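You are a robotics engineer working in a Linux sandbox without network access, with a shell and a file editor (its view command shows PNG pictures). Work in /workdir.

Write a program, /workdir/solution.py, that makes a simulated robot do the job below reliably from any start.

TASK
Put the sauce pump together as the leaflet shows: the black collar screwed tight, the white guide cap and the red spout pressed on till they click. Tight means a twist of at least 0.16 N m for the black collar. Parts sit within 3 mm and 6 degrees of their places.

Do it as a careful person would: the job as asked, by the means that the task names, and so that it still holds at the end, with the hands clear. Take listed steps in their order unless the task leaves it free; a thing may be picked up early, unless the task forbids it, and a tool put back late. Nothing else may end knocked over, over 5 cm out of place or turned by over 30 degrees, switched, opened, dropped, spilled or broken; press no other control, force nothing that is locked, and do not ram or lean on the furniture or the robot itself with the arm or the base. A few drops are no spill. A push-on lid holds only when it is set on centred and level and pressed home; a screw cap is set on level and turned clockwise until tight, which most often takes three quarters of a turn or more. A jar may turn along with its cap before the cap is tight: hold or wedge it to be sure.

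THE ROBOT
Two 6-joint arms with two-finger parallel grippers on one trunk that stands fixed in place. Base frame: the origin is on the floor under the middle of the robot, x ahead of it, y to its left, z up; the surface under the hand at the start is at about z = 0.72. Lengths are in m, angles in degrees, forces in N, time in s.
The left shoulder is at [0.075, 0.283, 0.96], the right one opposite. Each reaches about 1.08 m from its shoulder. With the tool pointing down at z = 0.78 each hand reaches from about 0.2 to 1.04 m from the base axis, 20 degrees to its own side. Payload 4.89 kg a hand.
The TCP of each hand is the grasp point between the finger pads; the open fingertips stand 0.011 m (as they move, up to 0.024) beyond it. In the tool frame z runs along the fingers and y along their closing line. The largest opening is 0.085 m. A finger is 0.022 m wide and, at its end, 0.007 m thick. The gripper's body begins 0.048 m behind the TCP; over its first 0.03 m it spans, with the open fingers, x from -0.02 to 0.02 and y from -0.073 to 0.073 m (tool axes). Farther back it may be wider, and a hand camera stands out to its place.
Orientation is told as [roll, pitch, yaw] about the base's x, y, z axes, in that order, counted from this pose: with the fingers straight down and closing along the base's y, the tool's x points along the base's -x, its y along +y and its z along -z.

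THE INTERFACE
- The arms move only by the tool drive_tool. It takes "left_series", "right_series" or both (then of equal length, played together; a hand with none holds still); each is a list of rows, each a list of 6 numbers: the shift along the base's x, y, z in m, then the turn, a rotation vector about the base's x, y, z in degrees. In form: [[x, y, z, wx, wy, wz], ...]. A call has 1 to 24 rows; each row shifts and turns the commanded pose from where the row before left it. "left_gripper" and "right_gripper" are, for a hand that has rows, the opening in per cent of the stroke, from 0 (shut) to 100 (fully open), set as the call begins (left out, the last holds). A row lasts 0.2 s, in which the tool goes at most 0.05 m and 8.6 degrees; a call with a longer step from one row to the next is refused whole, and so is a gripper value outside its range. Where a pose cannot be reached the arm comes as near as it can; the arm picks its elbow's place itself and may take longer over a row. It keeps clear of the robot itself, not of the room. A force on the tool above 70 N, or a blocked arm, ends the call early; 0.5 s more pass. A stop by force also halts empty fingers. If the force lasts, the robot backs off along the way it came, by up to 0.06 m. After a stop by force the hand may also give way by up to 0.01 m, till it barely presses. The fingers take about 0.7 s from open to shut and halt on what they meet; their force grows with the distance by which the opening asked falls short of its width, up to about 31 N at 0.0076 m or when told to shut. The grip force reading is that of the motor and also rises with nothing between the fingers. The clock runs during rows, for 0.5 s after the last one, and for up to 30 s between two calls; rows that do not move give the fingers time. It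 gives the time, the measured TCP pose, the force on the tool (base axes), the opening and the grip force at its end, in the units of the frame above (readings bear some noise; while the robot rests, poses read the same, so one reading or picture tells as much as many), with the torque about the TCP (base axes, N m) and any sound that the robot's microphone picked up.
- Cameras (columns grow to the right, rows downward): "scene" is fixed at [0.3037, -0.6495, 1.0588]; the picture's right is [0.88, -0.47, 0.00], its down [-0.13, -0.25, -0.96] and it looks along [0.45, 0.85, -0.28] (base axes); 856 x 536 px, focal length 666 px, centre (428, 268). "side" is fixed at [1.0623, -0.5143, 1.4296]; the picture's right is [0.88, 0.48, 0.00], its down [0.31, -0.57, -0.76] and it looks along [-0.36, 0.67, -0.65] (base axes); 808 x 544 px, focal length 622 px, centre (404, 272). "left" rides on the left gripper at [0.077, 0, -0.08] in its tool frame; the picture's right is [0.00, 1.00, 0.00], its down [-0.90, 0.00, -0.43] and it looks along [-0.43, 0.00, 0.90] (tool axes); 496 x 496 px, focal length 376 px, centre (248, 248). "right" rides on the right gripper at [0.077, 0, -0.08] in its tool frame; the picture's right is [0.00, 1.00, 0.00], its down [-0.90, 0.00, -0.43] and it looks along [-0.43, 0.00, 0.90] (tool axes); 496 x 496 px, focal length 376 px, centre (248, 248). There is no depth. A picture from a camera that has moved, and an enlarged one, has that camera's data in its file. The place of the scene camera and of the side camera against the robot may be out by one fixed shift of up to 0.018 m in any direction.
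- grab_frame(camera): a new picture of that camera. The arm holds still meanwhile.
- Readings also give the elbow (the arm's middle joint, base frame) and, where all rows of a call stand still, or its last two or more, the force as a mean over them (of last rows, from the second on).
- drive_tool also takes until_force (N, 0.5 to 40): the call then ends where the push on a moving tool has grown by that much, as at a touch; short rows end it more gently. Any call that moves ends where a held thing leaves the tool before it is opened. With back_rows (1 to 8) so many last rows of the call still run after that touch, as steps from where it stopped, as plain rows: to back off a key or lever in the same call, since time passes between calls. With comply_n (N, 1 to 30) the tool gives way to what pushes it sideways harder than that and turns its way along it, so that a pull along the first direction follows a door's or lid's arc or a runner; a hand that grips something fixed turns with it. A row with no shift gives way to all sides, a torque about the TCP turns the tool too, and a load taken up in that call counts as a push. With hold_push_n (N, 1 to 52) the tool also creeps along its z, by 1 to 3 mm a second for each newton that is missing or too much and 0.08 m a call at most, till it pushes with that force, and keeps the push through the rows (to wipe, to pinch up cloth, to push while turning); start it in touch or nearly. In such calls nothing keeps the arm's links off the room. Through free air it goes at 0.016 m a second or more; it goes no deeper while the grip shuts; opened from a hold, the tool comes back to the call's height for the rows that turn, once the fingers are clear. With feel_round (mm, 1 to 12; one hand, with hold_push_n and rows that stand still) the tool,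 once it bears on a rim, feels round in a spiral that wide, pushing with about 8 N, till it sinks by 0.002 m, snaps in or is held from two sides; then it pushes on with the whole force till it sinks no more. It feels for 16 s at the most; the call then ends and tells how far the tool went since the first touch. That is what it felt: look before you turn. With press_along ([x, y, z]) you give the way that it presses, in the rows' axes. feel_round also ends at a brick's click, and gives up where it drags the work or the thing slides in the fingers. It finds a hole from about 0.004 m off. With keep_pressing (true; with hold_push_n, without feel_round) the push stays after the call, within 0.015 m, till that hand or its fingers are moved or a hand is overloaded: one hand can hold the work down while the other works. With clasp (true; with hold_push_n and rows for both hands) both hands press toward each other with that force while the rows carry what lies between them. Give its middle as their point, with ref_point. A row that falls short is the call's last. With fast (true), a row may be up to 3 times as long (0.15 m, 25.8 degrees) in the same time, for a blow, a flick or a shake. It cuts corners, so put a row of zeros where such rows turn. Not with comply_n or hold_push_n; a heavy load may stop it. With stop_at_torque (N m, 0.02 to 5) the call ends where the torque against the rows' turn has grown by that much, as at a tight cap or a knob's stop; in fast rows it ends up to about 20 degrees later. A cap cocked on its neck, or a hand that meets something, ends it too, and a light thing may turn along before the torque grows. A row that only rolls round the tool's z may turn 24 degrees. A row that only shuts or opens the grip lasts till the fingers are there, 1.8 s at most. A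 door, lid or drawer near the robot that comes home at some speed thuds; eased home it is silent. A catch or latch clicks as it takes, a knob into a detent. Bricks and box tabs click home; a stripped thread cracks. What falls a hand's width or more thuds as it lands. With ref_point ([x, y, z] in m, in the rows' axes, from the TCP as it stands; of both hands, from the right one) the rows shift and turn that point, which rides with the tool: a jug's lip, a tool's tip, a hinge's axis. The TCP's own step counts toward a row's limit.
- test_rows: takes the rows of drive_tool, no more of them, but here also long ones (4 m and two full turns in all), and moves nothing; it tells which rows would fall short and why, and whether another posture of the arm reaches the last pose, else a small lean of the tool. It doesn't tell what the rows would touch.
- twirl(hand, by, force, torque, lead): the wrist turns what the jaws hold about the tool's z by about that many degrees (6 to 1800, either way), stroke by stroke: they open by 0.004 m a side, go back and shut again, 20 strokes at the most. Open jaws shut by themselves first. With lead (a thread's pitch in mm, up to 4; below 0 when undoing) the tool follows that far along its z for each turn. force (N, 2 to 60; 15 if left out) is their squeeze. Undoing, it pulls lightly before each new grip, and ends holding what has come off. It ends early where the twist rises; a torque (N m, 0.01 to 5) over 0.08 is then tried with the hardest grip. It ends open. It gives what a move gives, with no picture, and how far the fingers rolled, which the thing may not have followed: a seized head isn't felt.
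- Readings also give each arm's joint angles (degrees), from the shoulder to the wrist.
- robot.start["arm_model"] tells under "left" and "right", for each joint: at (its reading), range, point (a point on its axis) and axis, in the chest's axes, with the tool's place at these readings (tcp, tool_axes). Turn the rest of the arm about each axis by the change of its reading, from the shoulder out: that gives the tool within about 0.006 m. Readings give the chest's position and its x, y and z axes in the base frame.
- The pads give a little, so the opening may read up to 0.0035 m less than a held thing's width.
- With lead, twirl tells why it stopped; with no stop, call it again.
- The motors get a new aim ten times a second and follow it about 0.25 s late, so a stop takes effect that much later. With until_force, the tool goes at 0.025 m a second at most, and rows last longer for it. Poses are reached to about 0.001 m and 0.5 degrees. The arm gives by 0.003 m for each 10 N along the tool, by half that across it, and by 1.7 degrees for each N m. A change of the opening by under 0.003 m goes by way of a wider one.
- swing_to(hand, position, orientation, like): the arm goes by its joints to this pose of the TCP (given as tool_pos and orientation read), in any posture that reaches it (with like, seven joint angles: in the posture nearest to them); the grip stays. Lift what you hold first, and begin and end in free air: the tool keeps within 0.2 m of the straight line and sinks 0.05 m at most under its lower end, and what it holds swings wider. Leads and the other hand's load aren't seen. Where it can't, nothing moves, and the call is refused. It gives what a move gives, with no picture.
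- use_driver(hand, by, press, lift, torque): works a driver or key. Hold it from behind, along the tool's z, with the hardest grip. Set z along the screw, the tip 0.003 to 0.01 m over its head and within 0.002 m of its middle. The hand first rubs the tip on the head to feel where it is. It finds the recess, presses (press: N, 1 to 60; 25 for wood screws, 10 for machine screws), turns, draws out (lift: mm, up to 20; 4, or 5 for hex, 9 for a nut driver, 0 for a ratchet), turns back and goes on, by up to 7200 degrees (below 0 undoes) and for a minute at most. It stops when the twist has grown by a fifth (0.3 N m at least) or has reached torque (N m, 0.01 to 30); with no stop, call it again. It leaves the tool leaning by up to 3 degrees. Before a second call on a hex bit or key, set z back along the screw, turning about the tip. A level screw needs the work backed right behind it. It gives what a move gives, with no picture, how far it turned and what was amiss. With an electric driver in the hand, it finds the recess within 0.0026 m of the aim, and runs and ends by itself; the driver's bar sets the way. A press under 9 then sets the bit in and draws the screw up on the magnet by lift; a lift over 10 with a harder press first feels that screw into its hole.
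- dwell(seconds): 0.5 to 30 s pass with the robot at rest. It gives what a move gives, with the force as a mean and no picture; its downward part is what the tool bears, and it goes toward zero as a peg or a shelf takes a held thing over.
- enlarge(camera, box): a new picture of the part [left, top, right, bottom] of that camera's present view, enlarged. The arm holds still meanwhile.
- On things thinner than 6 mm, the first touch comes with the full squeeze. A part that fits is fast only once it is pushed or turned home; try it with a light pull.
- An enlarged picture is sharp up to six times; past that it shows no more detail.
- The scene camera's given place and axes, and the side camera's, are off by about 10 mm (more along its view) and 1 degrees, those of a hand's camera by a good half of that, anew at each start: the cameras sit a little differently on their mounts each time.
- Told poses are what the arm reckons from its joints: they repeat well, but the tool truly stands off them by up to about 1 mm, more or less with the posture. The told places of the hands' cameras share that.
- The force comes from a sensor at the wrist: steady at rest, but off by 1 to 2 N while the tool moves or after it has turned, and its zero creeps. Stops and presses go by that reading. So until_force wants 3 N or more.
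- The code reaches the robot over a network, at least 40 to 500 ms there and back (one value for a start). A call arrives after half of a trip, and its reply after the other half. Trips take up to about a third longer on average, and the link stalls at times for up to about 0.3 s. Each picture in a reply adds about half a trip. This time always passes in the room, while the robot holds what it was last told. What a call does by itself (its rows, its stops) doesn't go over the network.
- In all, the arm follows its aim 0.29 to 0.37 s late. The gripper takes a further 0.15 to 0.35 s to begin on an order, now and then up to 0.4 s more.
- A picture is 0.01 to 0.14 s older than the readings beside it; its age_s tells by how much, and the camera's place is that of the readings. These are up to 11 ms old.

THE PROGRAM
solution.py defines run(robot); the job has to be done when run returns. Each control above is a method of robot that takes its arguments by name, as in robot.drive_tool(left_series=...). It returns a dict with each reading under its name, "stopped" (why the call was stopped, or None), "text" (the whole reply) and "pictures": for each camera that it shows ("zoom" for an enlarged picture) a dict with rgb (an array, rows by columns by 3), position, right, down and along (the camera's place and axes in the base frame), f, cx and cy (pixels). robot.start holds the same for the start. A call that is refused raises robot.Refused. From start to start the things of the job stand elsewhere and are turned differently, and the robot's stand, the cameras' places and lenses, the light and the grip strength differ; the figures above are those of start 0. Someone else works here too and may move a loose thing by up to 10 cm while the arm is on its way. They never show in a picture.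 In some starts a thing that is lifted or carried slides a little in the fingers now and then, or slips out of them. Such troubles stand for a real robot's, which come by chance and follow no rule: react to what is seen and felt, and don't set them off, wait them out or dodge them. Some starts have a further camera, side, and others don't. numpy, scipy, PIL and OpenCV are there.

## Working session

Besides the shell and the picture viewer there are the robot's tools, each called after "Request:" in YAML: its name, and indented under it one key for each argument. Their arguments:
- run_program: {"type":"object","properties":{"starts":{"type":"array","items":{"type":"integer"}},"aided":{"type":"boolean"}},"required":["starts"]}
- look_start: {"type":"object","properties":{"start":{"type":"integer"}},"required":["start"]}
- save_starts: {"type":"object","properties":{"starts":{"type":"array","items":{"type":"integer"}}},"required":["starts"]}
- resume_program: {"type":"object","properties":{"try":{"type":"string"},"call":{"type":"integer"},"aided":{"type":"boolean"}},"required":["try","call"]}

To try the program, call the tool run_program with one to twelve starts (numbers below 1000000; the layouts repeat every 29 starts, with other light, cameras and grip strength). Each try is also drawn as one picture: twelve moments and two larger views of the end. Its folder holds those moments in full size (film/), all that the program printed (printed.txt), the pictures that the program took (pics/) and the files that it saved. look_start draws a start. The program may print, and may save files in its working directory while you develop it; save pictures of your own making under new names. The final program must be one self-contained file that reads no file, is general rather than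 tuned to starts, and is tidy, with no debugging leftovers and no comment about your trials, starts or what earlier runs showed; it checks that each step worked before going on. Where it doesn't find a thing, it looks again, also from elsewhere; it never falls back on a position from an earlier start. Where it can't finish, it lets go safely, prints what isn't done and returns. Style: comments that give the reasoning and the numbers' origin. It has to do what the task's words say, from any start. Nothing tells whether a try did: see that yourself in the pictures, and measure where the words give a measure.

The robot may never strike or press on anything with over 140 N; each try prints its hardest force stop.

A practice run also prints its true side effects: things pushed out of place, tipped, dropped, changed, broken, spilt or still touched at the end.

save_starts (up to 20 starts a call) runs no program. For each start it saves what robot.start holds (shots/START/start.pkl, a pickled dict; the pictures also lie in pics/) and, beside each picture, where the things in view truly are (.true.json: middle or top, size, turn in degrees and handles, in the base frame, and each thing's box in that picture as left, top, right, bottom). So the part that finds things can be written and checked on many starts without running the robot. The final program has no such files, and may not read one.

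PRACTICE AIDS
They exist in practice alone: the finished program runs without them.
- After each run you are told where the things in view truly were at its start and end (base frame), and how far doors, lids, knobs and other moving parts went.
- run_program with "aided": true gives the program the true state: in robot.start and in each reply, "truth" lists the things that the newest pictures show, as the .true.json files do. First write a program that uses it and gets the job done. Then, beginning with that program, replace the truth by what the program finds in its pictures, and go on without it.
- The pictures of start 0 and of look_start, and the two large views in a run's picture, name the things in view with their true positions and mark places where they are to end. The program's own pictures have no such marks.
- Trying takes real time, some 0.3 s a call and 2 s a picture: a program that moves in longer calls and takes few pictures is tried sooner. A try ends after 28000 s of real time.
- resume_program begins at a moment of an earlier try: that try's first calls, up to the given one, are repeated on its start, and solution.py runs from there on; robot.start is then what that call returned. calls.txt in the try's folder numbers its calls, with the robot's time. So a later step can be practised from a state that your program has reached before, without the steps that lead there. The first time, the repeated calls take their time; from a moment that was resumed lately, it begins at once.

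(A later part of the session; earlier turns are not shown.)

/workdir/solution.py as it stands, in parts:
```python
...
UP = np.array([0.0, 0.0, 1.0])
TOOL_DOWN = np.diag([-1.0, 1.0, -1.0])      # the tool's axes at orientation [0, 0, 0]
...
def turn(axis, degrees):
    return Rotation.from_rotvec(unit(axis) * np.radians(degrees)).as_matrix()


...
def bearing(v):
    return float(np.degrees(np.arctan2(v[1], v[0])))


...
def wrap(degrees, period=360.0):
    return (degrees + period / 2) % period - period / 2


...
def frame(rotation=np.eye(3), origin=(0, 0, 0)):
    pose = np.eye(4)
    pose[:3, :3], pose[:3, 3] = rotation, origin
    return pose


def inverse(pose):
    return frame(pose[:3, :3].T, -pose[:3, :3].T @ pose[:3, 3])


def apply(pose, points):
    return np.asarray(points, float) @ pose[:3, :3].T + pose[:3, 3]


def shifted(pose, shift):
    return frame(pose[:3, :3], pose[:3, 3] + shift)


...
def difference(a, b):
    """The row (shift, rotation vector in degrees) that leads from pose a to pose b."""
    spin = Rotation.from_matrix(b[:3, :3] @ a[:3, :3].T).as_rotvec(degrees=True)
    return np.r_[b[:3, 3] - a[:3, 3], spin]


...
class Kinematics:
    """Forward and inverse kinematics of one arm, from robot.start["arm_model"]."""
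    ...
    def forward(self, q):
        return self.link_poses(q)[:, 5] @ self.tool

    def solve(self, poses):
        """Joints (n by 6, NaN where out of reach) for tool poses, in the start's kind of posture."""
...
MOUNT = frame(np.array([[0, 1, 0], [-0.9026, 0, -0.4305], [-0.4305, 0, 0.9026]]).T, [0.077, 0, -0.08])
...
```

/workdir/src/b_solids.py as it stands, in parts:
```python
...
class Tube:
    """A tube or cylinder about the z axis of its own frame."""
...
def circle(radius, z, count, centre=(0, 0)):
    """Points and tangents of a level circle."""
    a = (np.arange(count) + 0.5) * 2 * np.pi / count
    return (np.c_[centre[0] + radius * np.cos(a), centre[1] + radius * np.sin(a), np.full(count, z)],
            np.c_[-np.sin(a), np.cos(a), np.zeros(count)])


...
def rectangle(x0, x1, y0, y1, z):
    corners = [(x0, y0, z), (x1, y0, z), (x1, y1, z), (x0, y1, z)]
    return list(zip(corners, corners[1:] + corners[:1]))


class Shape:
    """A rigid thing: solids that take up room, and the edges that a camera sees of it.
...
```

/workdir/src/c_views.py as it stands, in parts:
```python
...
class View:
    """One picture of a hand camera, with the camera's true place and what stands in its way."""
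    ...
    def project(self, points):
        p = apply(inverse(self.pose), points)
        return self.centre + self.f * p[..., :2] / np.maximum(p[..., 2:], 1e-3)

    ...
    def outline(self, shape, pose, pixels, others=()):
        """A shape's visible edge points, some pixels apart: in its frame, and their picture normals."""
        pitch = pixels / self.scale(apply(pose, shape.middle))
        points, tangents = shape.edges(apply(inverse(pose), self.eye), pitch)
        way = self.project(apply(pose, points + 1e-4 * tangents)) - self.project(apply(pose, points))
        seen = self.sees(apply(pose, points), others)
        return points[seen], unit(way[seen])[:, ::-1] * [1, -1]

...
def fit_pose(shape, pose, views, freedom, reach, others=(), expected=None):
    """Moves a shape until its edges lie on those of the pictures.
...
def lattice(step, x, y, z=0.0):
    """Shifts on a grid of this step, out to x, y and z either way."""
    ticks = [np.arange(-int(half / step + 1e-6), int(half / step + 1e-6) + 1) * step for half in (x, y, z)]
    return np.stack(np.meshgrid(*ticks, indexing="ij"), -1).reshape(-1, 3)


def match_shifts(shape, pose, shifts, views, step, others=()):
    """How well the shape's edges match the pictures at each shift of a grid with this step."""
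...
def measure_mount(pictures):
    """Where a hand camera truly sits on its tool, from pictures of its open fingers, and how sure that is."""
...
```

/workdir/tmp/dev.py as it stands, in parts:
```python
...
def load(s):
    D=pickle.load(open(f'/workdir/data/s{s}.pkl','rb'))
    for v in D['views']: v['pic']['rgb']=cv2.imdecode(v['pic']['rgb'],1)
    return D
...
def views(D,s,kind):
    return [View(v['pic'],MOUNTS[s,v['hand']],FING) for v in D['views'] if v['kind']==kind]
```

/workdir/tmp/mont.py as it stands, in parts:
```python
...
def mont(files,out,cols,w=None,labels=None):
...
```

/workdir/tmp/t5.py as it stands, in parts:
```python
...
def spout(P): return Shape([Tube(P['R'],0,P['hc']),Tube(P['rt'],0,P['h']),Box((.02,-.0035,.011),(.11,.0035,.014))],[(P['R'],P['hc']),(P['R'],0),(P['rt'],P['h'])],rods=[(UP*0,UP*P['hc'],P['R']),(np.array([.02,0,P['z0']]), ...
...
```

View /workdir/start0/pics/000_side.png

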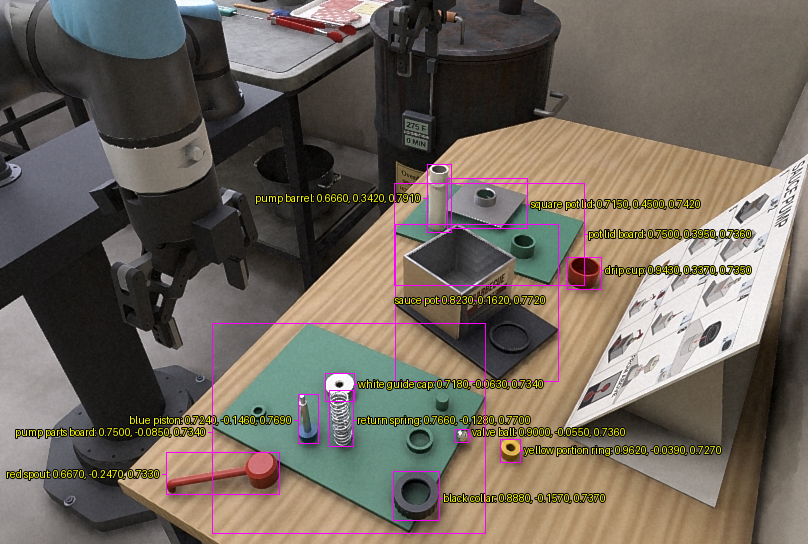

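```bash
cd /workdir; cat tmp/t5.py tmp/mont.py; python3 -c "
import pickle
D=pickle.load(open('data/s0.pkl','rb'))
for k,v in D['truth'].items(): print(k,v)
"; cat runs/006_start0/printed.txt | tail -30
```

```text
exec(open('tmp/dev.py').read())
def annulus(P):
    c=[(P['R'],P['h']),(P['rc'],P['h']),(P['r'],P['h']-P['c']),(P['Rb'],0)]
    return Shape([Tube(P['R'],0,P['h']-P['c'],P['r']),Tube(P['R'],0,P['h'],P['rc'])],c,rods=[(np.array([0,0,0]),np.array([0,0,P['h']]),P['R'])])
def cup(P): return Shape([Tube(P['R'],0,P['h'],P['r']),Tube(P['R'],0,P['f'])],[(P['R'],P['h']),(P['r'],P['h']),(P['Rb'],0),(P['r'],P['f'])],rods=[(np.zeros(3),UP*P['h'],P['R'])])
def lid(P):
    a=P['a'];return Shape([Box((-a,-a,P['z']-.002),(a,a,P['z'])),Tube(P['R'],P['z'],P['h']-P['c'],P['r']),Tube(P['R'],P['z'],P['h'],P['rc'])],[(P['R'],P['h']),(P['rc'],P['h']),(P['r'],P['h']-P['c']),(P['R'],P['z'])],rectangle(-a,a,-a,a,P['z']),[(UP*P['z'],UP*P['h'],P['R'])])
def barrel(P): return Shape([Tube(P['R'],.003,P['h']-.001,P['r']),Tube(P['R'],.003,P['h'],P['rc']),Tube(P['F'],P['f0'],P['f1'],.015)],[(P['R'],P['h']),(P['rc'],P['h']),(P['r'],P['h']-.001),(P['F'],P['f1']),(P['F'],P['f0']),(P['R'],P['zb']),(P['R'],P['f1'])],rods=[(UP*.004,UP*.1,P['R']),(UP*P['f1'],UP*P['h'],P['R'])])
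def piston(P): return Shape([Tube(P['R'],P['zb'],P['hh']),Tube(P['r'],0,P['s']),Tube(P['t'],0,P['h']-.001)],[(P['R'],P['hh']),(P['R'],P['zb']),(P['r'],P['hh']),(P['r'],P['s']),(P['tt'],P['h'])],rods=[(UP*P['zb'],UP*P['hh'],P['R']),(UP*P['hh'],UP*P['s'],P['r']),(UP*P['s'],UP*(P['h']-.001),P['t'])])
def spout(P): return Shape([Tube(P['R'],0,P['hc']),Tube(P['rt'],0,P['h']),Box((.02,-.0035,.011),(.11,.0035,.014))],[(P['R'],P['hc']),(P['R'],0),(P['rt'],P['h'])],rods=[(UP*0,UP*P['hc'],P['R']),(np.array([.02,0,P['z0']]),np.array([.108,0,P['z1']]),P['r'])])
def pot(P):
    a,b,h=P['a'],P['b'],P['h']
    walls=[Box((-a,s*b,0),(a,s*a,h)) for s in(-1,1)]+[Box((s*b,-a,0),(s*a,a,h)) for s in(-1,1)]
    return Shape(walls+[Box((P['x0'],-P['w'],0),(P['x1'],P['w'],P['t'])),Tube(P['R'],0,P['hs'],P['r'],frame(origin=(P['xs'],0,0)))],[(P['R'],P['hs'],(P['xs'],0)),(P['r'],P['hs'],(P['xs'],0))],rectangle(-a,a,-a,a,h)+rectangle(-b,b,-b,b,h)+rectangle(P['x0'],P['x1'],-P['w'],P['w'],P['t'])+[((x,y,.01),(x,y,h)) for x in(-a,a) for y in(-a,a)])
def ball(P): return Shape([Tube(.005,.002,.014)],ball=(UP*.008,P['R']))
J={'black collar':(annulus,dict(R=.026,Rb=.0268,h=.018,rc=.0178,r=.0168,c=.001)),
'white guide cap':(annulus,dict(R=.0195,Rb=.0195,h=.013,rc=.0068,r=.0055,c=.0012)),
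'yellow portion ring':(annulus,dict(R=.012,Rb=.012,h=.014,rc=.0065,r=.0055,c=.001)),
'drip cup':(cup,dict(R=.0255,Rb=.0255,r=.0228,h=.03,f=.003)),
'square pot lid':(lid,dict(a=.062,z=.011,R=.0205,h=.029,rc=.0185,r=.0168,c=.0015)),
'pump barrel':(barrel,dict(R=.016,r=.013,rc=.014,h=.126,F=.0205,f0=.102,f1=.105,zb=.004)),
'blue piston':(piston,dict(R=.0125,hh=.014,zb=.002,r=.005,s=.07,t=.0035,tt=.0025,h=.083)),
'red spout':(spout,dict(R=.019,hc=.023,rt=.015,h=.027,z0=.016,z1=.014,r=.005)),
'sauce pot':(pot,dict(a=.06,b=.057,h=.105,x0=-.066,x1=.15,w=.072,t=.008,R=.030,r=.027,hs=.014,xs=.109)),
'valve ball':(ball,dict(R=.008))}
DS={s:load(s) for s in range(20)};ims=[];OUT={}
for n in sys.argv[1:] or J:
    n=[k for k in J if n in k][0]
    make,P=J[n];inst=[]
    for s,D in DS.items():
        t=D['truth'][n];V=views(D,s,n)
        if t['tilt'] or not V: continue
        R=turn(UP,t['yaw']-(90 if n in('sauce pot','red spout') else 0));off={'sauce pot':.042,'red spout':.049}.get(n,0)
        e=frame(R,np.r_[t['centre'][:2],t['foot_top_z'][0]]-R[:,0]*off)
        for v in V:
            g=lattice(.0005,.004,.004);p=shifted(e,g[np.argmax(match_shifts(make(P),e,g,[v],.0005))])
            inst.append(dict(views=[v],pose=p,expected=e,freedom=[.003,.003,.001,.1,.1,1],s=s))
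    print(n,len(inst))
    P=fit_dims(make,P,list(P),inst,reach=.001,rounds=5,verbose=False);OUT[n]=P
    print({k:round(float(v)*1000,2) for k,v in P.items()})
    E=np.array([(I['pose']-I['expected'])[:3,3]*1000 for I in inst]);El=np.array([(inverse(I['expected'])@I['pose'])[:3,3]*1000 for I in inst])
    print('  err',E.mean(0),E.std(0),'local',El.mean(0),'share',np.percentile([I['share'] for I in inst],[0,25,50]))
    I=sorted(inst,key=lambda I:-I['share'])[2];ims.append(draw(I['views'][0],[(make(P),I['pose'])]))
mont(ims,'tmp/m1.png',4)
import sys,cv2,numpy as np
def mont(files,out,cols,w=None,labels=None):
    ims=[]
    for i,f in enumerate(files):
        im=cv2.imread(f) if isinstance(f,str) else f
        if im is None: continue
        if w: im=cv2.resize(im,(w,int(im.shape[0]*w/im.shape[1])),interpolation=cv2.INTER_AREA if w<im.shape[1] else cv2.INTER_CUBIC)
        im=im.copy()
        lab=labels[i] if labels else (f[-32:] if isinstance(f,str) else str(i))
        cv2.putText(im,lab,(3,14),0,0.45,(0,255,255),1)
        ims.append(im)
    H=max(i.shape[0] for i in ims);W=max(i.shape[1] for i in ims)
    rows=(len(ims)+cols-1)//cols
    o=np.zeros((rows*H,cols*W,3),np.uint8)
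    for k,im in enumerate(ims):
        o[(k//cols)*H:(k//cols)*H+im.shape[0],(k%cols)*W:(k%cols)*W+im.shape[1]]=im
    cv2.imwrite(out,o)
if __name__=='__main__':
    mont(sys.argv[4:],sys.argv[1],int(sys.argv[2]),int(sys.argv[3]))
sauce pot {'name': 'sauce pot', 'centre': [0.823, 0.162, 0.772], 'size': [0.144, 0.216, 0.105], 'yaw': 72.0, 'tilt': 0, 'foot_top_z': [0.72, 0.825]}
square pot lid {'name': 'square pot lid', 'centre': [0.715, 0.45, 0.742], 'size': [0.124, 0.124, 0.029], 'yaw': 178.0, 'tilt': 0, 'foot_top_z': [0.728, 0.757]}
pump barrel {'name': 'pump barrel', 'centre': [0.666, 0.342, 0.791], 'size': [0.041, 0.041, 0.126], 'yaw': -65.0, 'tilt': 0, 'foot_top_z': [0.728, 0.854]}
drip cup {'name': 'drip cup', 'centre': [0.943, 0.337, 0.735], 'size': [0.051, 0.051, 0.03], 'yaw': -97.0, 'tilt': 0, 'foot_top_z': [0.72, 0.75]}
valve ball {'name': 'valve ball', 'centre': [0.9, -0.055, 0.736], 'size': [0.016, 0.016, 0.016], 'yaw': 73.0, 'tilt': 0, 'foot_top_z': [0.728, 0.744]}
return spring {'name': 'return spring', 'centre': [0.766, -0.128, 0.77], 'size': [0.024, 0.023, 0.085], 'yaw': -16.0, 'tilt': 0, 'foot_top_z': [0.728, 0.813]}
blue piston {'name': 'blue piston', 'centre': [0.724, -0.146, 0.769], 'size': [0.025, 0.025, 0.083], 'yaw': -87.0, 'tilt': 0, 'foot_top_z': [0.728, 0.811]}
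yellow portion ring {'name': 'yellow portion ring', 'centre': [0.962, -0.039, 0.727], 'size': [0.024, 0.023, 0.014], 'yaw': 85.0, 'tilt': 0, 'foot_top_z': [0.72, 0.734]}
black collar {'name': 'black collar', 'centre': [0.888, -0.157, 0.737], 'size': [0.054, 0.054, 0.018], 'yaw': 59.0, 'tilt': 0, 'foot_top_z': [0.728, 0.746]}
white guide cap {'name': 'white guide cap', 'centre': [0.718, -0.063, 0.734], 'size': [0.039, 0.039, 0.013], 'yaw': 100.0, 'tilt': 0, 'foot_top_z': [0.728, 0.741]}
red spout {'name': 'red spout', 'centre': [0.667, -0.247, 0.733], 'size': [0.038, 0.136, 0.027], 'yaw': -50.0, 'tilt': 0, 'foot_top_z': [0.72, 0.747]}
pump parts board {'name': 'pump parts board', 'centre': [0.75, -0.085, 0.734], 'size': [0.22, 0.3, 0.028], 'yaw': -90.0, 'tilt': 0, 'foot_top_z': [0.72, 0.748]}
pot lid board {'name': 'pot lid board', 'centre': [0.75, 0.395, 0.736], 'size': [0.2, 0.3, 0.033], 'yaw': -90.0, 'tilt': 0, 'foot_top_z': [0.72, 0.753]}
sauce board {'name': 'sauce board', 'centre': [0.755, -0.19, 0.614], 'size': [0.1, 0.25, 0.008], 'yaw': -90.0, 'tilt': 0, 'foot_top_z': [0.61, 0.618]}
leaflet {'name': 'leaflet', 'centre': [1.12, 0.223, 0.853], 'size': [0.42, 0.193, 0.265], 'yaw': -94.0, 'tilt': 0, 'foot_top_z': [0.72, 0.985]}
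```

```bash
cd /workdir; ls tmp pics | head -80; ls runs/00[2-5]_start0/ runs/00[2-5]_start0/pics
```

```text
pics:

tmp:
a.png
ba.py
collect.py
cov.py
dev.py
m1.png
m2.png
mont.py
t1.py
t2.py
t3.py
t4.py
t5.py
t6.py
tk.py
runs/002_start0/:
calls.txt
film
film.png
pics
printed.txt
solution.py

runs/002_start0/pics:
000_left.json
000_left.png
000_right.json
000_right.png
000_scene.json
000_scene.png
000_side.json
000_side.png
002_left.json
002_left.png
003_zoom.json
003_zoom.png
004_zoom.json
004_zoom.png
005_zoom.json
005_zoom.png
006_zoom.json
006_zoom.png
007_zoom.json
007_zoom.png
008_zoom.json
008_zoom.png
009_zoom.json
009_zoom.png
010_zoom.json
010_zoom.png
011_zoom.json
011_zoom.png

runs/003_start0/:
calls.txt
film
film.png
leaflet.png
pics
printed.txt
solution.py

runs/003_start0/pics:
000_left.json
000_left.png
000_right.json
000_right.png
000_scene.json
000_scene.png
000_side.json
000_side.png
002_zoom.json
002_zoom.png
003_zoom.json
003_zoom.png
004_zoom.json
004_zoom.png
005_zoom.json
005_zoom.png
006_zoom.json
006_zoom.png
007_zoom.json
007_zoom.png
008_zoom.json
008_zoom.png
009_zoom.json
009_zoom.png
010_zoom.json
010_zoom.png
011_zoom.json
011_zoom.png
012_zoom.json
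012_zoom.png
013_zoom.json
013_zoom.png

runs/004_start0/:
calls.txt
film
film.png
pics
printed.txt
solution.py

runs/004_start0/pics:
000_left.json
000_left.png
000_right.json
000_right.png
000_scene.json
000_scene.png
000_side.json
000_side.png
003_left.json
003_left.png

runs/005_start0/:
calls.txt
film
film.png
fingers.pkl
pics
printed.txt
solution.py

runs/005_start0/pics:
000_left.json
000_left.png
000_right.json
000_right.png
000_scene.json
000_scene.png
000_side.json
000_side.png
003_zoom.json
003_zoom.png
004_zoom.json
004_zoom.png
005_zoom.json
005_zoom.png
008_zoom.json
008_zoom.png
009_zoom.json
009_zoom.png
010_zoom.json
010_zoom.png
012_zoom.json
012_zoom.png
013_zoom.json
013_zoom.png
014_zoom.json
014_zoom.png
016_zoom.json
016_zoom.png
017_zoom.json
017_zoom.png
018_zoom.json
018_zoom.png
```

View /workdir/runs/003_start0/leaflet.png

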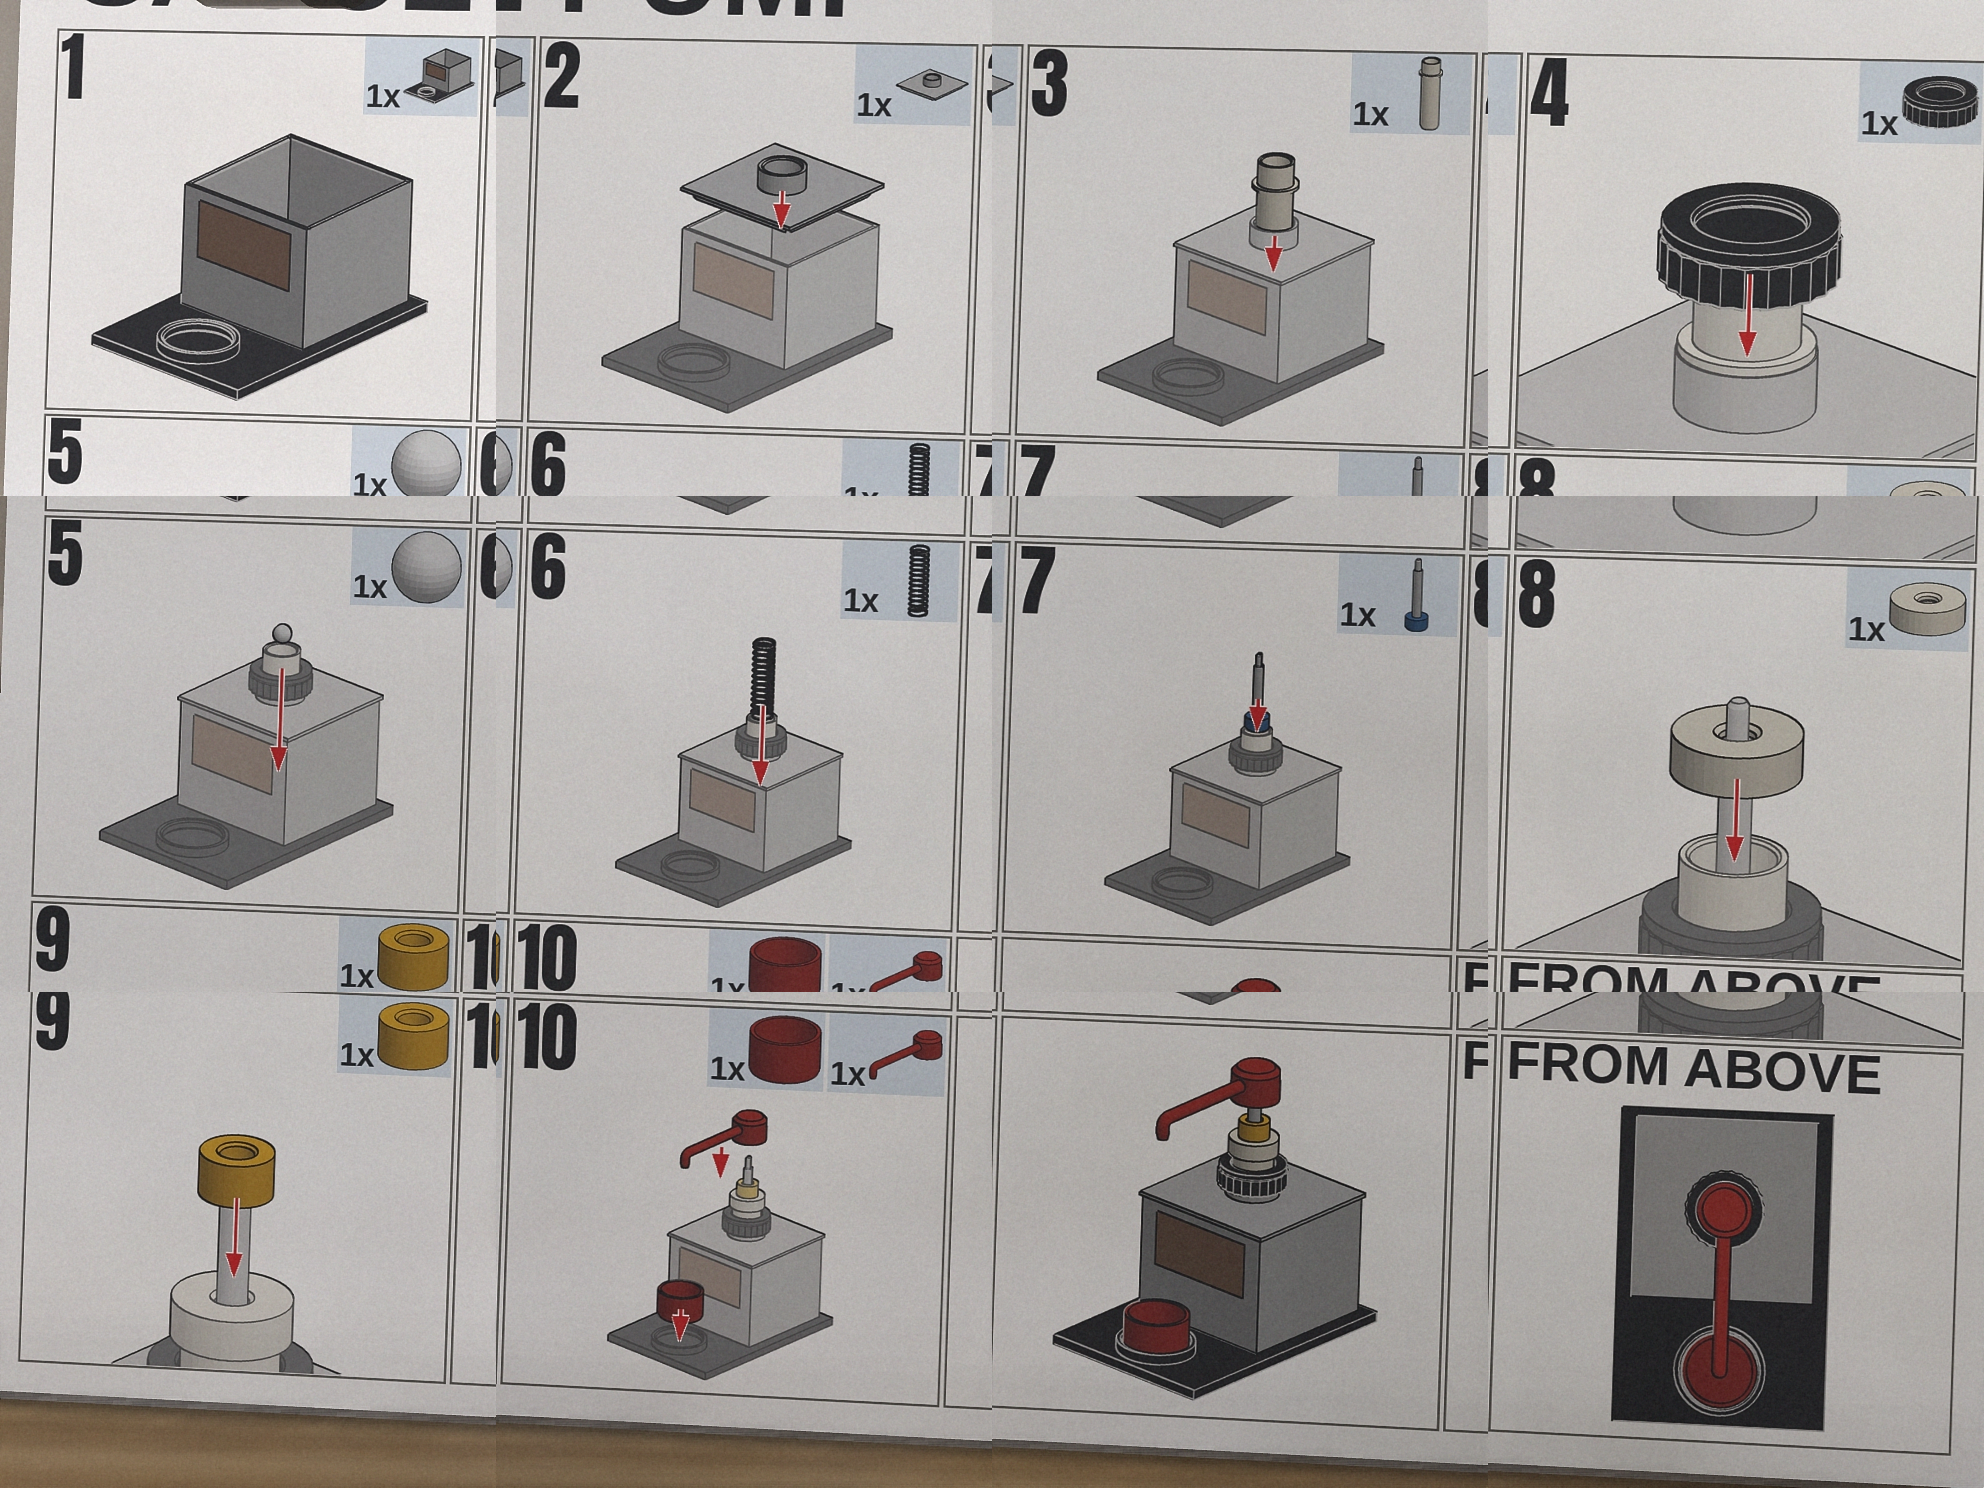

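```bash
cd /workdir; cat > tmp/v1.py <<'E'
exec(open('tmp/dev.py').read())
ims=[]
for s in (0,2,5,9,14,17):
    D=load(s);V=views(D,s,'return spring')
    ims.append(V[0].rgb[...,::-1])
for s in (0,2,5,9,14,17):
    D=load(s);V=views(D,s,'valve ball')
    ims.append(V[0].rgb[...,::-1])
mont(ims,'tmp/m1.png',6,300)
E
python3 tmp/v1.py
```

```text
(no output)
```

View /workdir/tmp/m1.png

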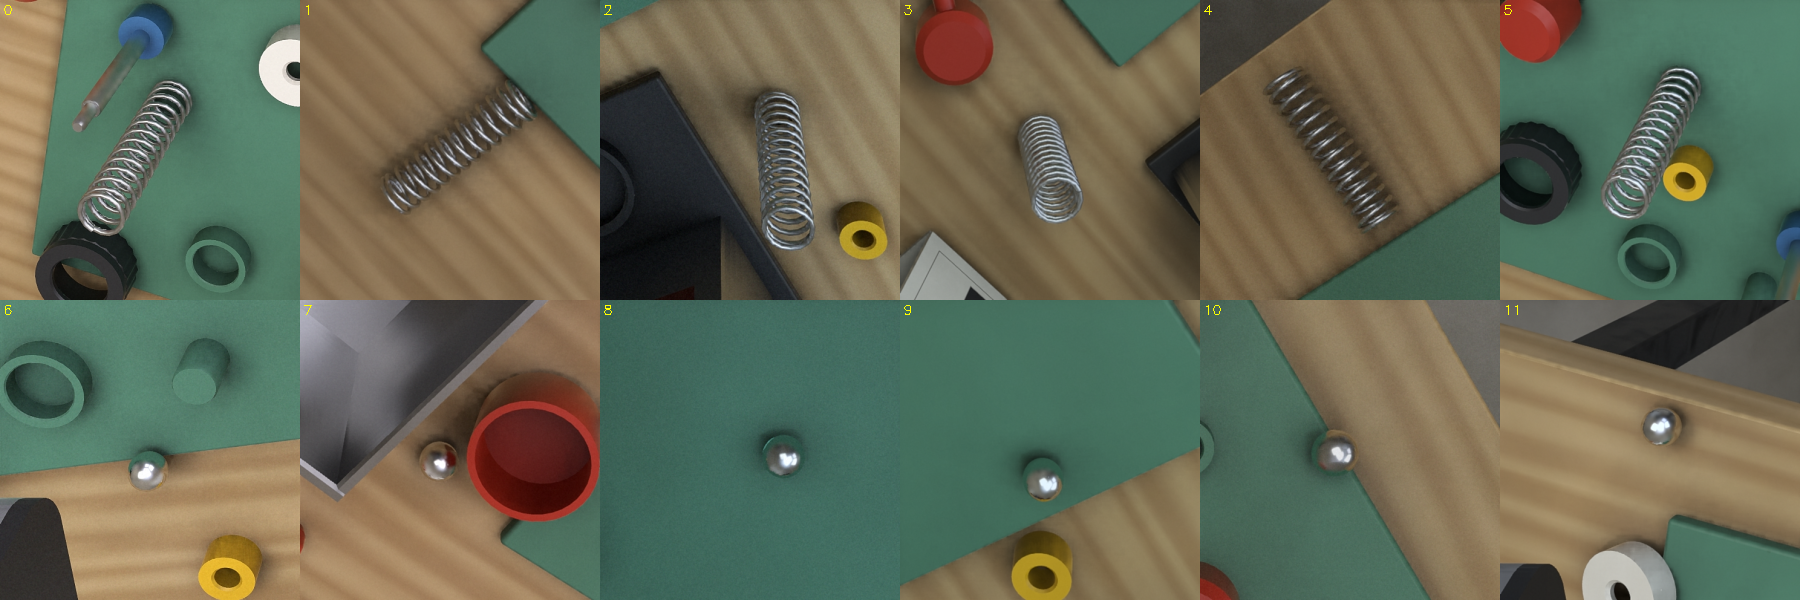

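```bash
cd /workdir; cat > tmp/v1.py <<'E'
exec(open('tmp/dev.py').read())
ims=[]
for s,k in ((0,0),(2,0),(2,1),(14,1)):
    D=load(s);V=views(D,s,'return spring');v=V[k];t=D['truth']['return spring'];print(t)
    c=v.project(np.array(t['centre'])).astype(int);w=175
    im=np.pad(v.rgb[...,::-1],((w,w),(w,w),(0,0)))[c[1]:c[1]+2*w,c[0]:c[0]+2*w]
    ims.append(im)
mont(ims,'tmp/m1.png',2,700)
E
python3 tmp/v1.py
```

```text
{'name': 'return spring', 'centre': [0.766, -0.128, 0.77], 'size': [0.024, 0.023, 0.085], 'yaw': -16.0, 'tilt': 0, 'foot_top_z': [0.728, 0.813]}
{'name': 'return spring', 'centre': [0.621, -0.218, 0.731], 'size': [0.024, 0.023, 0.085], 'yaw': 41.0, 'tilt': 90, 'foot_top_z': [0.716, 0.746]}Traceback (most recent call last):
  File "/workdir/tmp/v1.py", line 4, in <module>
    D=load(s);V=views(D,s,'return spring');v=V[k];t=D['truth']['return spring'];print(t)
                                             ~^^^
IndexError: list index out of range
```

View /workdir/tmp/m1.png

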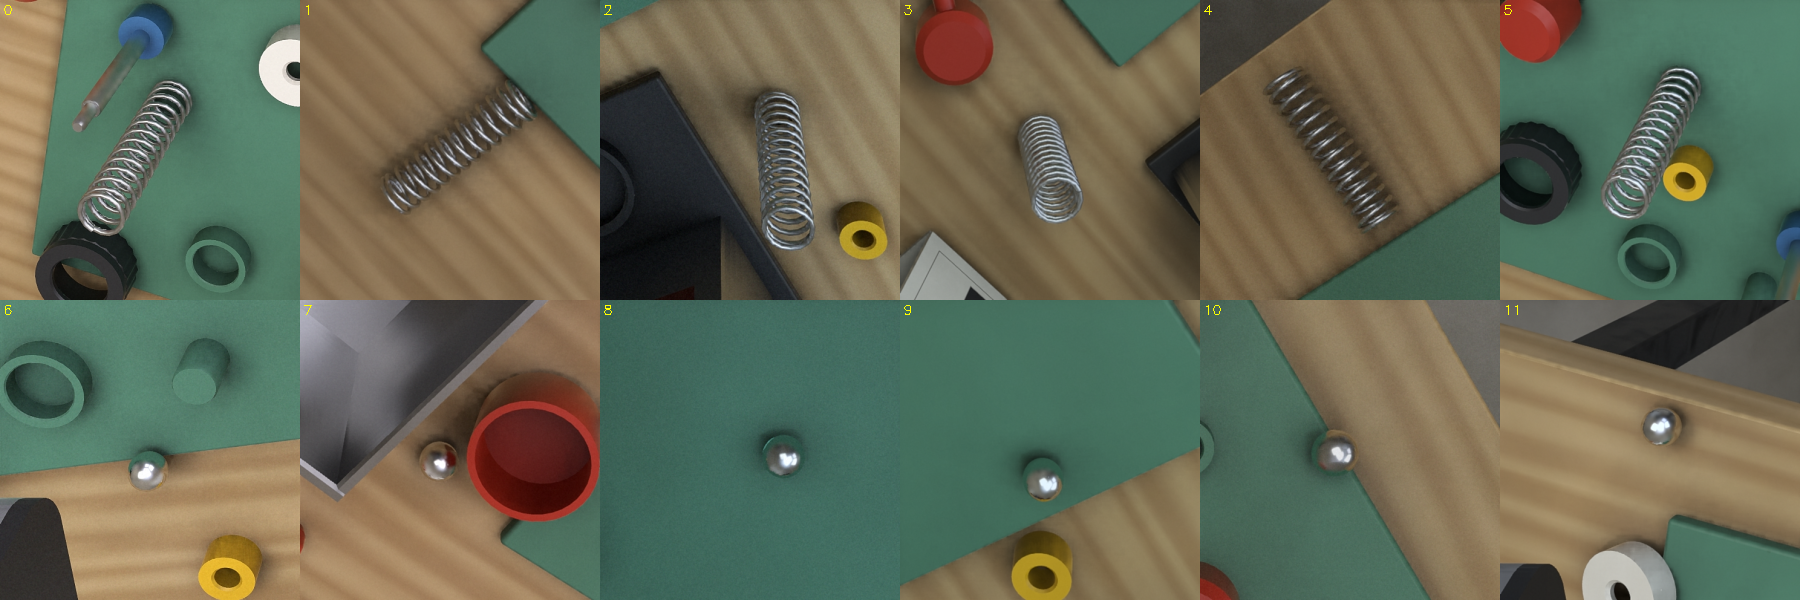

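```bash
cd /workdir; cat > src/d_parts.py <<'E'


# ---------------------------------------------------------------- the things
# All sizes were measured on enlarged pictures. A thing's origin is the middle of its foot, z is up
# as it is fitted, and x points from the pot's axis to the cup's seat and along the spout.

def washer(radius, height, hole, chamfer, depth):
    return Shape([Tube(radius, 0, height - depth, hole), Tube(radius, 0, height, chamfer)],
                 [(radius, height), (chamfer, height), (hole, height - depth), (radius, 0), (chamfer, 0)],
                 rods=[(UP * 0, UP * height, radius)])


SHAPES = {
    "pot": Shape([Box((-0.06, s * 0.057, 0), (0.06, s * 0.06, 0.105)) for s in (-1, 1)]
                 + [Box((s * 0.057, -0.06, 0), (s * 0.06, 0.06, 0.105)) for s in (-1, 1)]
                 + [Box((-0.068, -0.072, 0), (0.148, 0.072, 0.008)),
                    Tube(0.0303, 0, 0.013, 0.027, frame(origin=(0.109, 0, 0)))],
                 [(0.0303, 0.013, (0.109, 0)), (0.027, 0.013, (0.109, 0))],
                 rectangle(-0.06, 0.06, -0.06, 0.06, 0.105) + rectangle(-0.057, 0.057, -0.057, 0.057, 0.105)
                 + rectangle(-0.068, 0.148, -0.072, 0.072, 0.008)
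                 + [((x, y, 0.01), (x, y, 0.105)) for x in (-0.06, 0.06) for y in (-0.06, 0.06)]),
    "lid": Shape([Box((-0.062, -0.062, 0.0086), (0.062, 0.062, 0.0106)), Box((-0.056, -0.056, 0), (0.056, 0.056, 0.009)),
                  Tube(0.021, 0.01, 0.0267, 0.0166), Tube(0.021, 0.01, 0.029, 0.0178)],
                 [(0.021, 0.029), (0.0178, 0.029), (0.0166, 0.0267), (0.021, 0.0106)],
                 rectangle(-0.062, 0.062, -0.062, 0.062, 0.0106), [(UP * 0.0106, UP * 0.029, 0.021)]),
    "barrel": Shape([Tube(0.016, 0.0045, 0.125, 0.0129), Tube(0.016, 0.0045, 0.126, 0.0136), Tube(0.012, 0, 0.006),
                     Tube(0.0205, 0.102, 0.105, 0.015)],
                    [(0.016, 0.126), (0.0136, 0.126), (0.0129, 0.125), (0.0205, 0.105), (0.0205, 0.102),
                     (0.016, 0.0045), (0.016, 0.105)],
                    rods=[(UP * 0.0045, UP * 0.102, 0.016), (UP * 0.105, UP * 0.126, 0.016)]),
    "collar": washer(0.0264, 0.018, 0.0165, 0.0175, 0.001),
    "ball": Shape([Tube(0.0075, 0.0005, 0.0155)], ball=(UP * 0.008, 0.008)),
    "spring": Shape([Tube(0.0117, 0, 0.085, 0.009)], [(0.0117, 0.084)], rods=[(UP * 0, UP * 0.085, 0.0117)]),
    "piston": Shape([Tube(0.0125, 0.002, 0.014), Tube(0.005, 0, 0.0705), Tube(0.0033, 0, 0.082)],
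                    [(0.0125, 0.014), (0.0125, 0.002), (0.005, 0.014), (0.005, 0.0705), (0.0023, 0.083)],
                    rods=[(UP * 0.002, UP * 0.014, 0.0125), (UP * 0.014, UP * 0.0705, 0.005),
                          (UP * 0.0705, UP * 0.082, 0.0033)]),
    "cap": washer(0.0195, 0.013, 0.0054, 0.007, 0.0016),
    "ring": washer(0.012, 0.014, 0.0055, 0.0065, 0.001),
    "cup": Shape([Tube(0.0255, 0.0015, 0.03, 0.0224), Tube(0.024, 0, 0.003)],
                 [(0.0255, 0.03), (0.0224, 0.03), (0.0255, 0.0015), (0.0224, 0.003)],
                 rods=[(UP * 0.0015, UP * 0.03, 0.0255)]),
    "spout": Shape([Tube(0.019, 0, 0.023), Tube(0.015, 0, 0.027), Box((0.02, -0.0035, 0.012), (0.112, 0.0035, 0.0185)),
                    Tube(0.004, 0, 0.015, at=frame(origin=(0.112, 0, 0)))],
                   [(0.019, 0.023), (0.019, 0), (0.015, 0.027)],
                   rods=[(UP * 0, UP * 0.023, 0.019), (np.array([0.02, 0, 0.016]), np.array([0.108, 0, 0.0146]), 0.0047)]),
}
E
cat > tmp/exp1.py <<'E'

import pickle
NAMES={'sauce pot':'pot','square pot lid':'lid','pump barrel':'barrel','drip cup':'cup','valve ball':'ball','return spring':'spring','blue piston':'piston','yellow portion ring':'ring','black collar':'collar','white guide cap':'cap','red spout':'spout'}
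def truth_pose(t):
    n=NAMES[t['name']]
    R=turn(UP,t['yaw']-(90 if n in('pot','spout') else 0));off={'pot':.04,'spout':.049}.get(n,0)
    return frame(R,np.r_[t['centre'][:2],t['foot_top_z'][0]]-R[:,0]*off)
def tip_z(opening): return -0.0327+np.sqrt(0.0575**2-(opening/2-0.0057)**2)
class A:
    def __init__(s,robot,hand):
        s.robot,s.hand=robot,hand;s.kin=Kinematics(START,hand);s.mount=pickle.load(open('/workdir/data/mounts.pkl','rb'))[0,hand] if False else MOUNT
        s.note(robot.start)
    def note(s,r,show=False):
        h=s.hand+'_';s.r=r
        s.pose=frame(Rotation.from_euler('xyz',r[h+'orientation'],degrees=True).as_matrix()@TOOL_DOWN,r[h+'tool_pos']);s.opening=r[h+'opening']
        s.q=np.array(r[h+'joint angles'])[Kinematics.JOINTS]
        if show: print('   ',' | '.join(l for l in r['text'].split('\n') if not l.startswith(('right_' if s.hand=='left' else 'left_','chest','truth',h+'joint',h+'elbow')))[:900])
        return r
    def rows(s,rows,opening=None,show=False,**o):
        if opening is not None: o[s.hand+'_gripper']=float(np.clip(opening/0.085*100,0,100))
        for k in range(0,len(rows),24):
            s.note(s.robot.drive_tool(**{s.hand+'_series':np.array(rows[k:k+24],float).tolist()},**o),show)
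            if s.r['stopped']: break
        return s.r
    def line(s,goal,step=0.04,**o):
        d=difference(s.pose,goal);n=int(np.ceil(max(np.linalg.norm(d[:3])/step,np.linalg.norm(d[3:])/8,0.1)))
        return s.rows([d/n]*n,**o)
    def joint(s,goal,**o):
        q1=s.kin.solve(goal)[0];q0=s.kin.solve(s.pose)[0];n=int(np.abs(q1-q0).max()/4)+3
        P=[s.pose]+list(s.kin.forward(q0+np.linspace(0,1,n+1)[1:,None]*(q1-q0)))
        rows=[]
        for a,b in zip(P,P[1:]):
            d=difference(a,b);m=int(np.ceil(max(np.linalg.norm(d[:3])/.045,np.linalg.norm(d[3:])/8,.1)));rows+=[d/m]*m
        return s.rows(rows,**o)
    def up(s,z): return s.line(shifted(s.pose,UP*(z-s.pose[2,3])))
    def grip(s,opening,show=True): return s.rows([[0]*6],opening=opening,show=show)
    def zoom(s,shape,pose,margin=0.012):
        cam=s.pose@s.mount;p=apply(inverse(cam),apply(pose,shape.corners));uv=248+376*p[:,:2]/p[:,2:]
        w=min(248,max(42,np.ptp(uv,axis=0).max()/2+376*margin/p[:,2].mean()));c=np.clip((uv.max(0)+uv.min(0))/2,w,496-w)
        pic=s.robot.enlarge(camera=s.hand,box=[int(c[0]-w),int(c[1]-w),int(c[0]-w)+int(2*w),int(c[1]-w)+int(2*w)])['pictures']['zoom']
        o=s.opening/2;t=tip_z(s.opening)
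        return View(pic,s.mount,[(Shape([Box((-.011,k*(o+.002),t-.07),(.011,k*(o+.012),t)) for k in(-1,1)]),np.eye(4))])
def draw(view,things,name):
    im=np.ascontiguousarray(view.rgb[...,::-1]).copy()
    for shape,pose in things:
        p,n=view.outline(shape,pose,6)
        for u in view.project(apply(pose,p)): cv2.circle(im,tuple(int(round((x-0.5)*16)) for x in u),12,(255,0,255),-1,cv2.LINE_AA,4)
    cv2.imwrite(name+'.png',im)
def measure(a,n,pose,free,tag,others=(),shape=None):
    sh=shape or SHAPES[n];v=a.zoom(sh,pose)
    g=lattice(.0005,.003,.003);p=shifted(pose,g[np.argmax(match_shifts(sh,pose,g,[v],.0005,others))])
    p,share=fit_pose(sh,p,[v],free,.001,others,pose)
    print(tag,n,'share %.2f'%share,'moved',np.round(difference(pose,p)*[1e3,1e3,1e3,1,1,1],2),'at',np.round(p[:3,3],4));draw(v,[(sh,p)],tag+'_'+n)
    return p
def down(xyz,yaw): return frame(turn(UP,yaw)@TOOL_DOWN,xyz)
def pick(a,n,P,width,tipz,yaw):
    g=down(P[:3,3]+UP*(tipz+tip_z(width)),yaw)
    a.up(1.03);a.joint(shifted(g,UP*(1.03-g[2,3])),opening=min(.085,width+.024));a.line(shifted(g,UP*.06))
    if n!='spring': P=measure(a,n,P,[.003,.003,.0005,.1,.1,3],'rest')
    g=down(P[:3,3]+UP*(tipz+tip_z(width)),yaw)
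    a.line(g,step=.02);print('err',np.round(difference(a.pose,g)*[1e3,1e3,1e3,1,1,1],2));a.grip(0)
    held=inverse(a.pose)@P
    a.line(shifted(a.pose,UP*.03),step=.01,show=True);a.up(1.03)
    if n=='spring': a.zoom(SHAPES[n],a.pose@held);return held
    return inverse(a.pose)@measure(a,n,a.pose@held,[.002,.002,.0005,2,2,2],'held')
def bring(a,held,target,yaw=None):
    g=target@inverse(held)
    if yaw is not None: g=frame(turn(UP,yaw-bearing(-g[:3,0]))@target[:3,:3],target[:3,3])@inverse(held)
    a.joint(shifted(g,UP*(1.03-g[2,3])));return g
def run(robot):
    global START
    START=robot.start
    a=A(robot,'left');T={NAMES[t['name']]:truth_pose(t) for t in robot.start['truth'] if t['name'] in NAMES}
    r=A(robot,'right');r.joint(down((.42,-.42,1.1),0))
    a.mount,sh=measure_mount([robot.enlarge(camera='left',box=b)['pictures']['zoom'] for b in([0,248,248,496],[248,248,496,496])]);print(sh)
    pickle.dump((robot.start['arm_model'],a.mount,T),open('state.pkl','wb'))
    print('mount',repr(a.mount))
    # lid
    held=pick(a,'lid',T['lid'],.042,.013,0)
    pot=T['pot']
    lidyaw=bearing((a.pose@held)[:3,0]);dy=wrap(bearing(pot[:3,0])-lidyaw,90)
    g=bring(a,held,frame(turn(UP,lidyaw+dy),pot[:3,3]+UP*.097))
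    a.line(shifted(g,UP*.12))
    pot=measure(a,'pot',pot,[.003,.003,.0005,.1,.1,2],'target',[(SHAPES['lid'],a.pose@held)])
    dy=wrap(bearing(pot[:3,0])-lidyaw,90);lid=frame(turn(UP,lidyaw+dy),pot[:3,3]+UP*.097);g=lid@inverse(held)
    a.line(shifted(g,UP*.014));robot.grab_frame(camera='left')
    a.line(shifted(g,-UP*.006),step=.003,until_force=5,show=True);print('lid z',(a.pose@held)[2,3]-pot[2,3]);a.note(robot.dwell(seconds=.5),True)
    a.grip(.06);a.line(shifted(a.pose,UP*.06));lid=measure(a,'lid',lid,[.003,.003,.002,1,1,2],'placed')
    # barrel
    held=pick(a,'barrel',T['barrel'],.032,.107,0)
    a.up(1.06)
    tgt=frame(origin=lid[:3,3]+UP*(.029-.102));g=frame(turn(UP,bearing((a.pose@held)[:3,0])),tgt[:3,3])@inverse(held)
    a.joint(shifted(g,UP*.14));lid=measure(a,'lid',lid,[.003,.003,.0005,.1,.1,2],'target',[(SHAPES['barrel'],a.pose@held)])
    barrel=frame(turn(UP,bearing((a.pose@held)[:3,0])),lid[:3,3]+UP*(.029-.102));g=barrel@inverse(held)
    a.line(shifted(g,UP*.108));robot.grab_frame(camera='left')
    a.line(shifted(g,-UP*.005),step=.005,until_force=6,show=True);print('barrel z',(a.pose@held)[2,3]-pot[2,3]);a.note(robot.dwell(seconds=.5),True)
    a.grip(.06);a.line(shifted(a.pose,UP*.06));barrel=measure(a,'barrel',barrel,[.003,.003,.002,1,1,2],'placed',[(SHAPES['lid'],lid)])
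    # collar
    held=pick(a,'collar',T['collar'],.053,.003,-30)
    g=bring(a,held,frame(origin=barrel[:3,3]+UP*.092),0)
    a.line(shifted(g,UP*.11));barrel=measure(a,'barrel',barrel,[.003,.003,.0005,.1,.1,2],'target',[(SHAPES['lid'],lid),(SHAPES['collar'],a.pose@held)])
    g=frame(turn(UP,bearing((a.pose@held)[:3,0])),barrel[:3,3]+UP*.092)@inverse(held)
    a.line(shifted(g,UP*.04));robot.grab_frame(camera='left')
    a.line(shifted(g,-UP*.005),step=.004,until_force=6,show=True);print('collar z',(a.pose@held)[2,3]-pot[2,3]);a.note(robot.dwell(seconds=.5),True)
    robot.grab_frame(camera='left')
    print('pot',repr(pot),'barrel',repr(barrel))
E
cat src/*.py tmp/exp1.py > solution.py; python3 -c "import solution"
```

```text
(no output)
```

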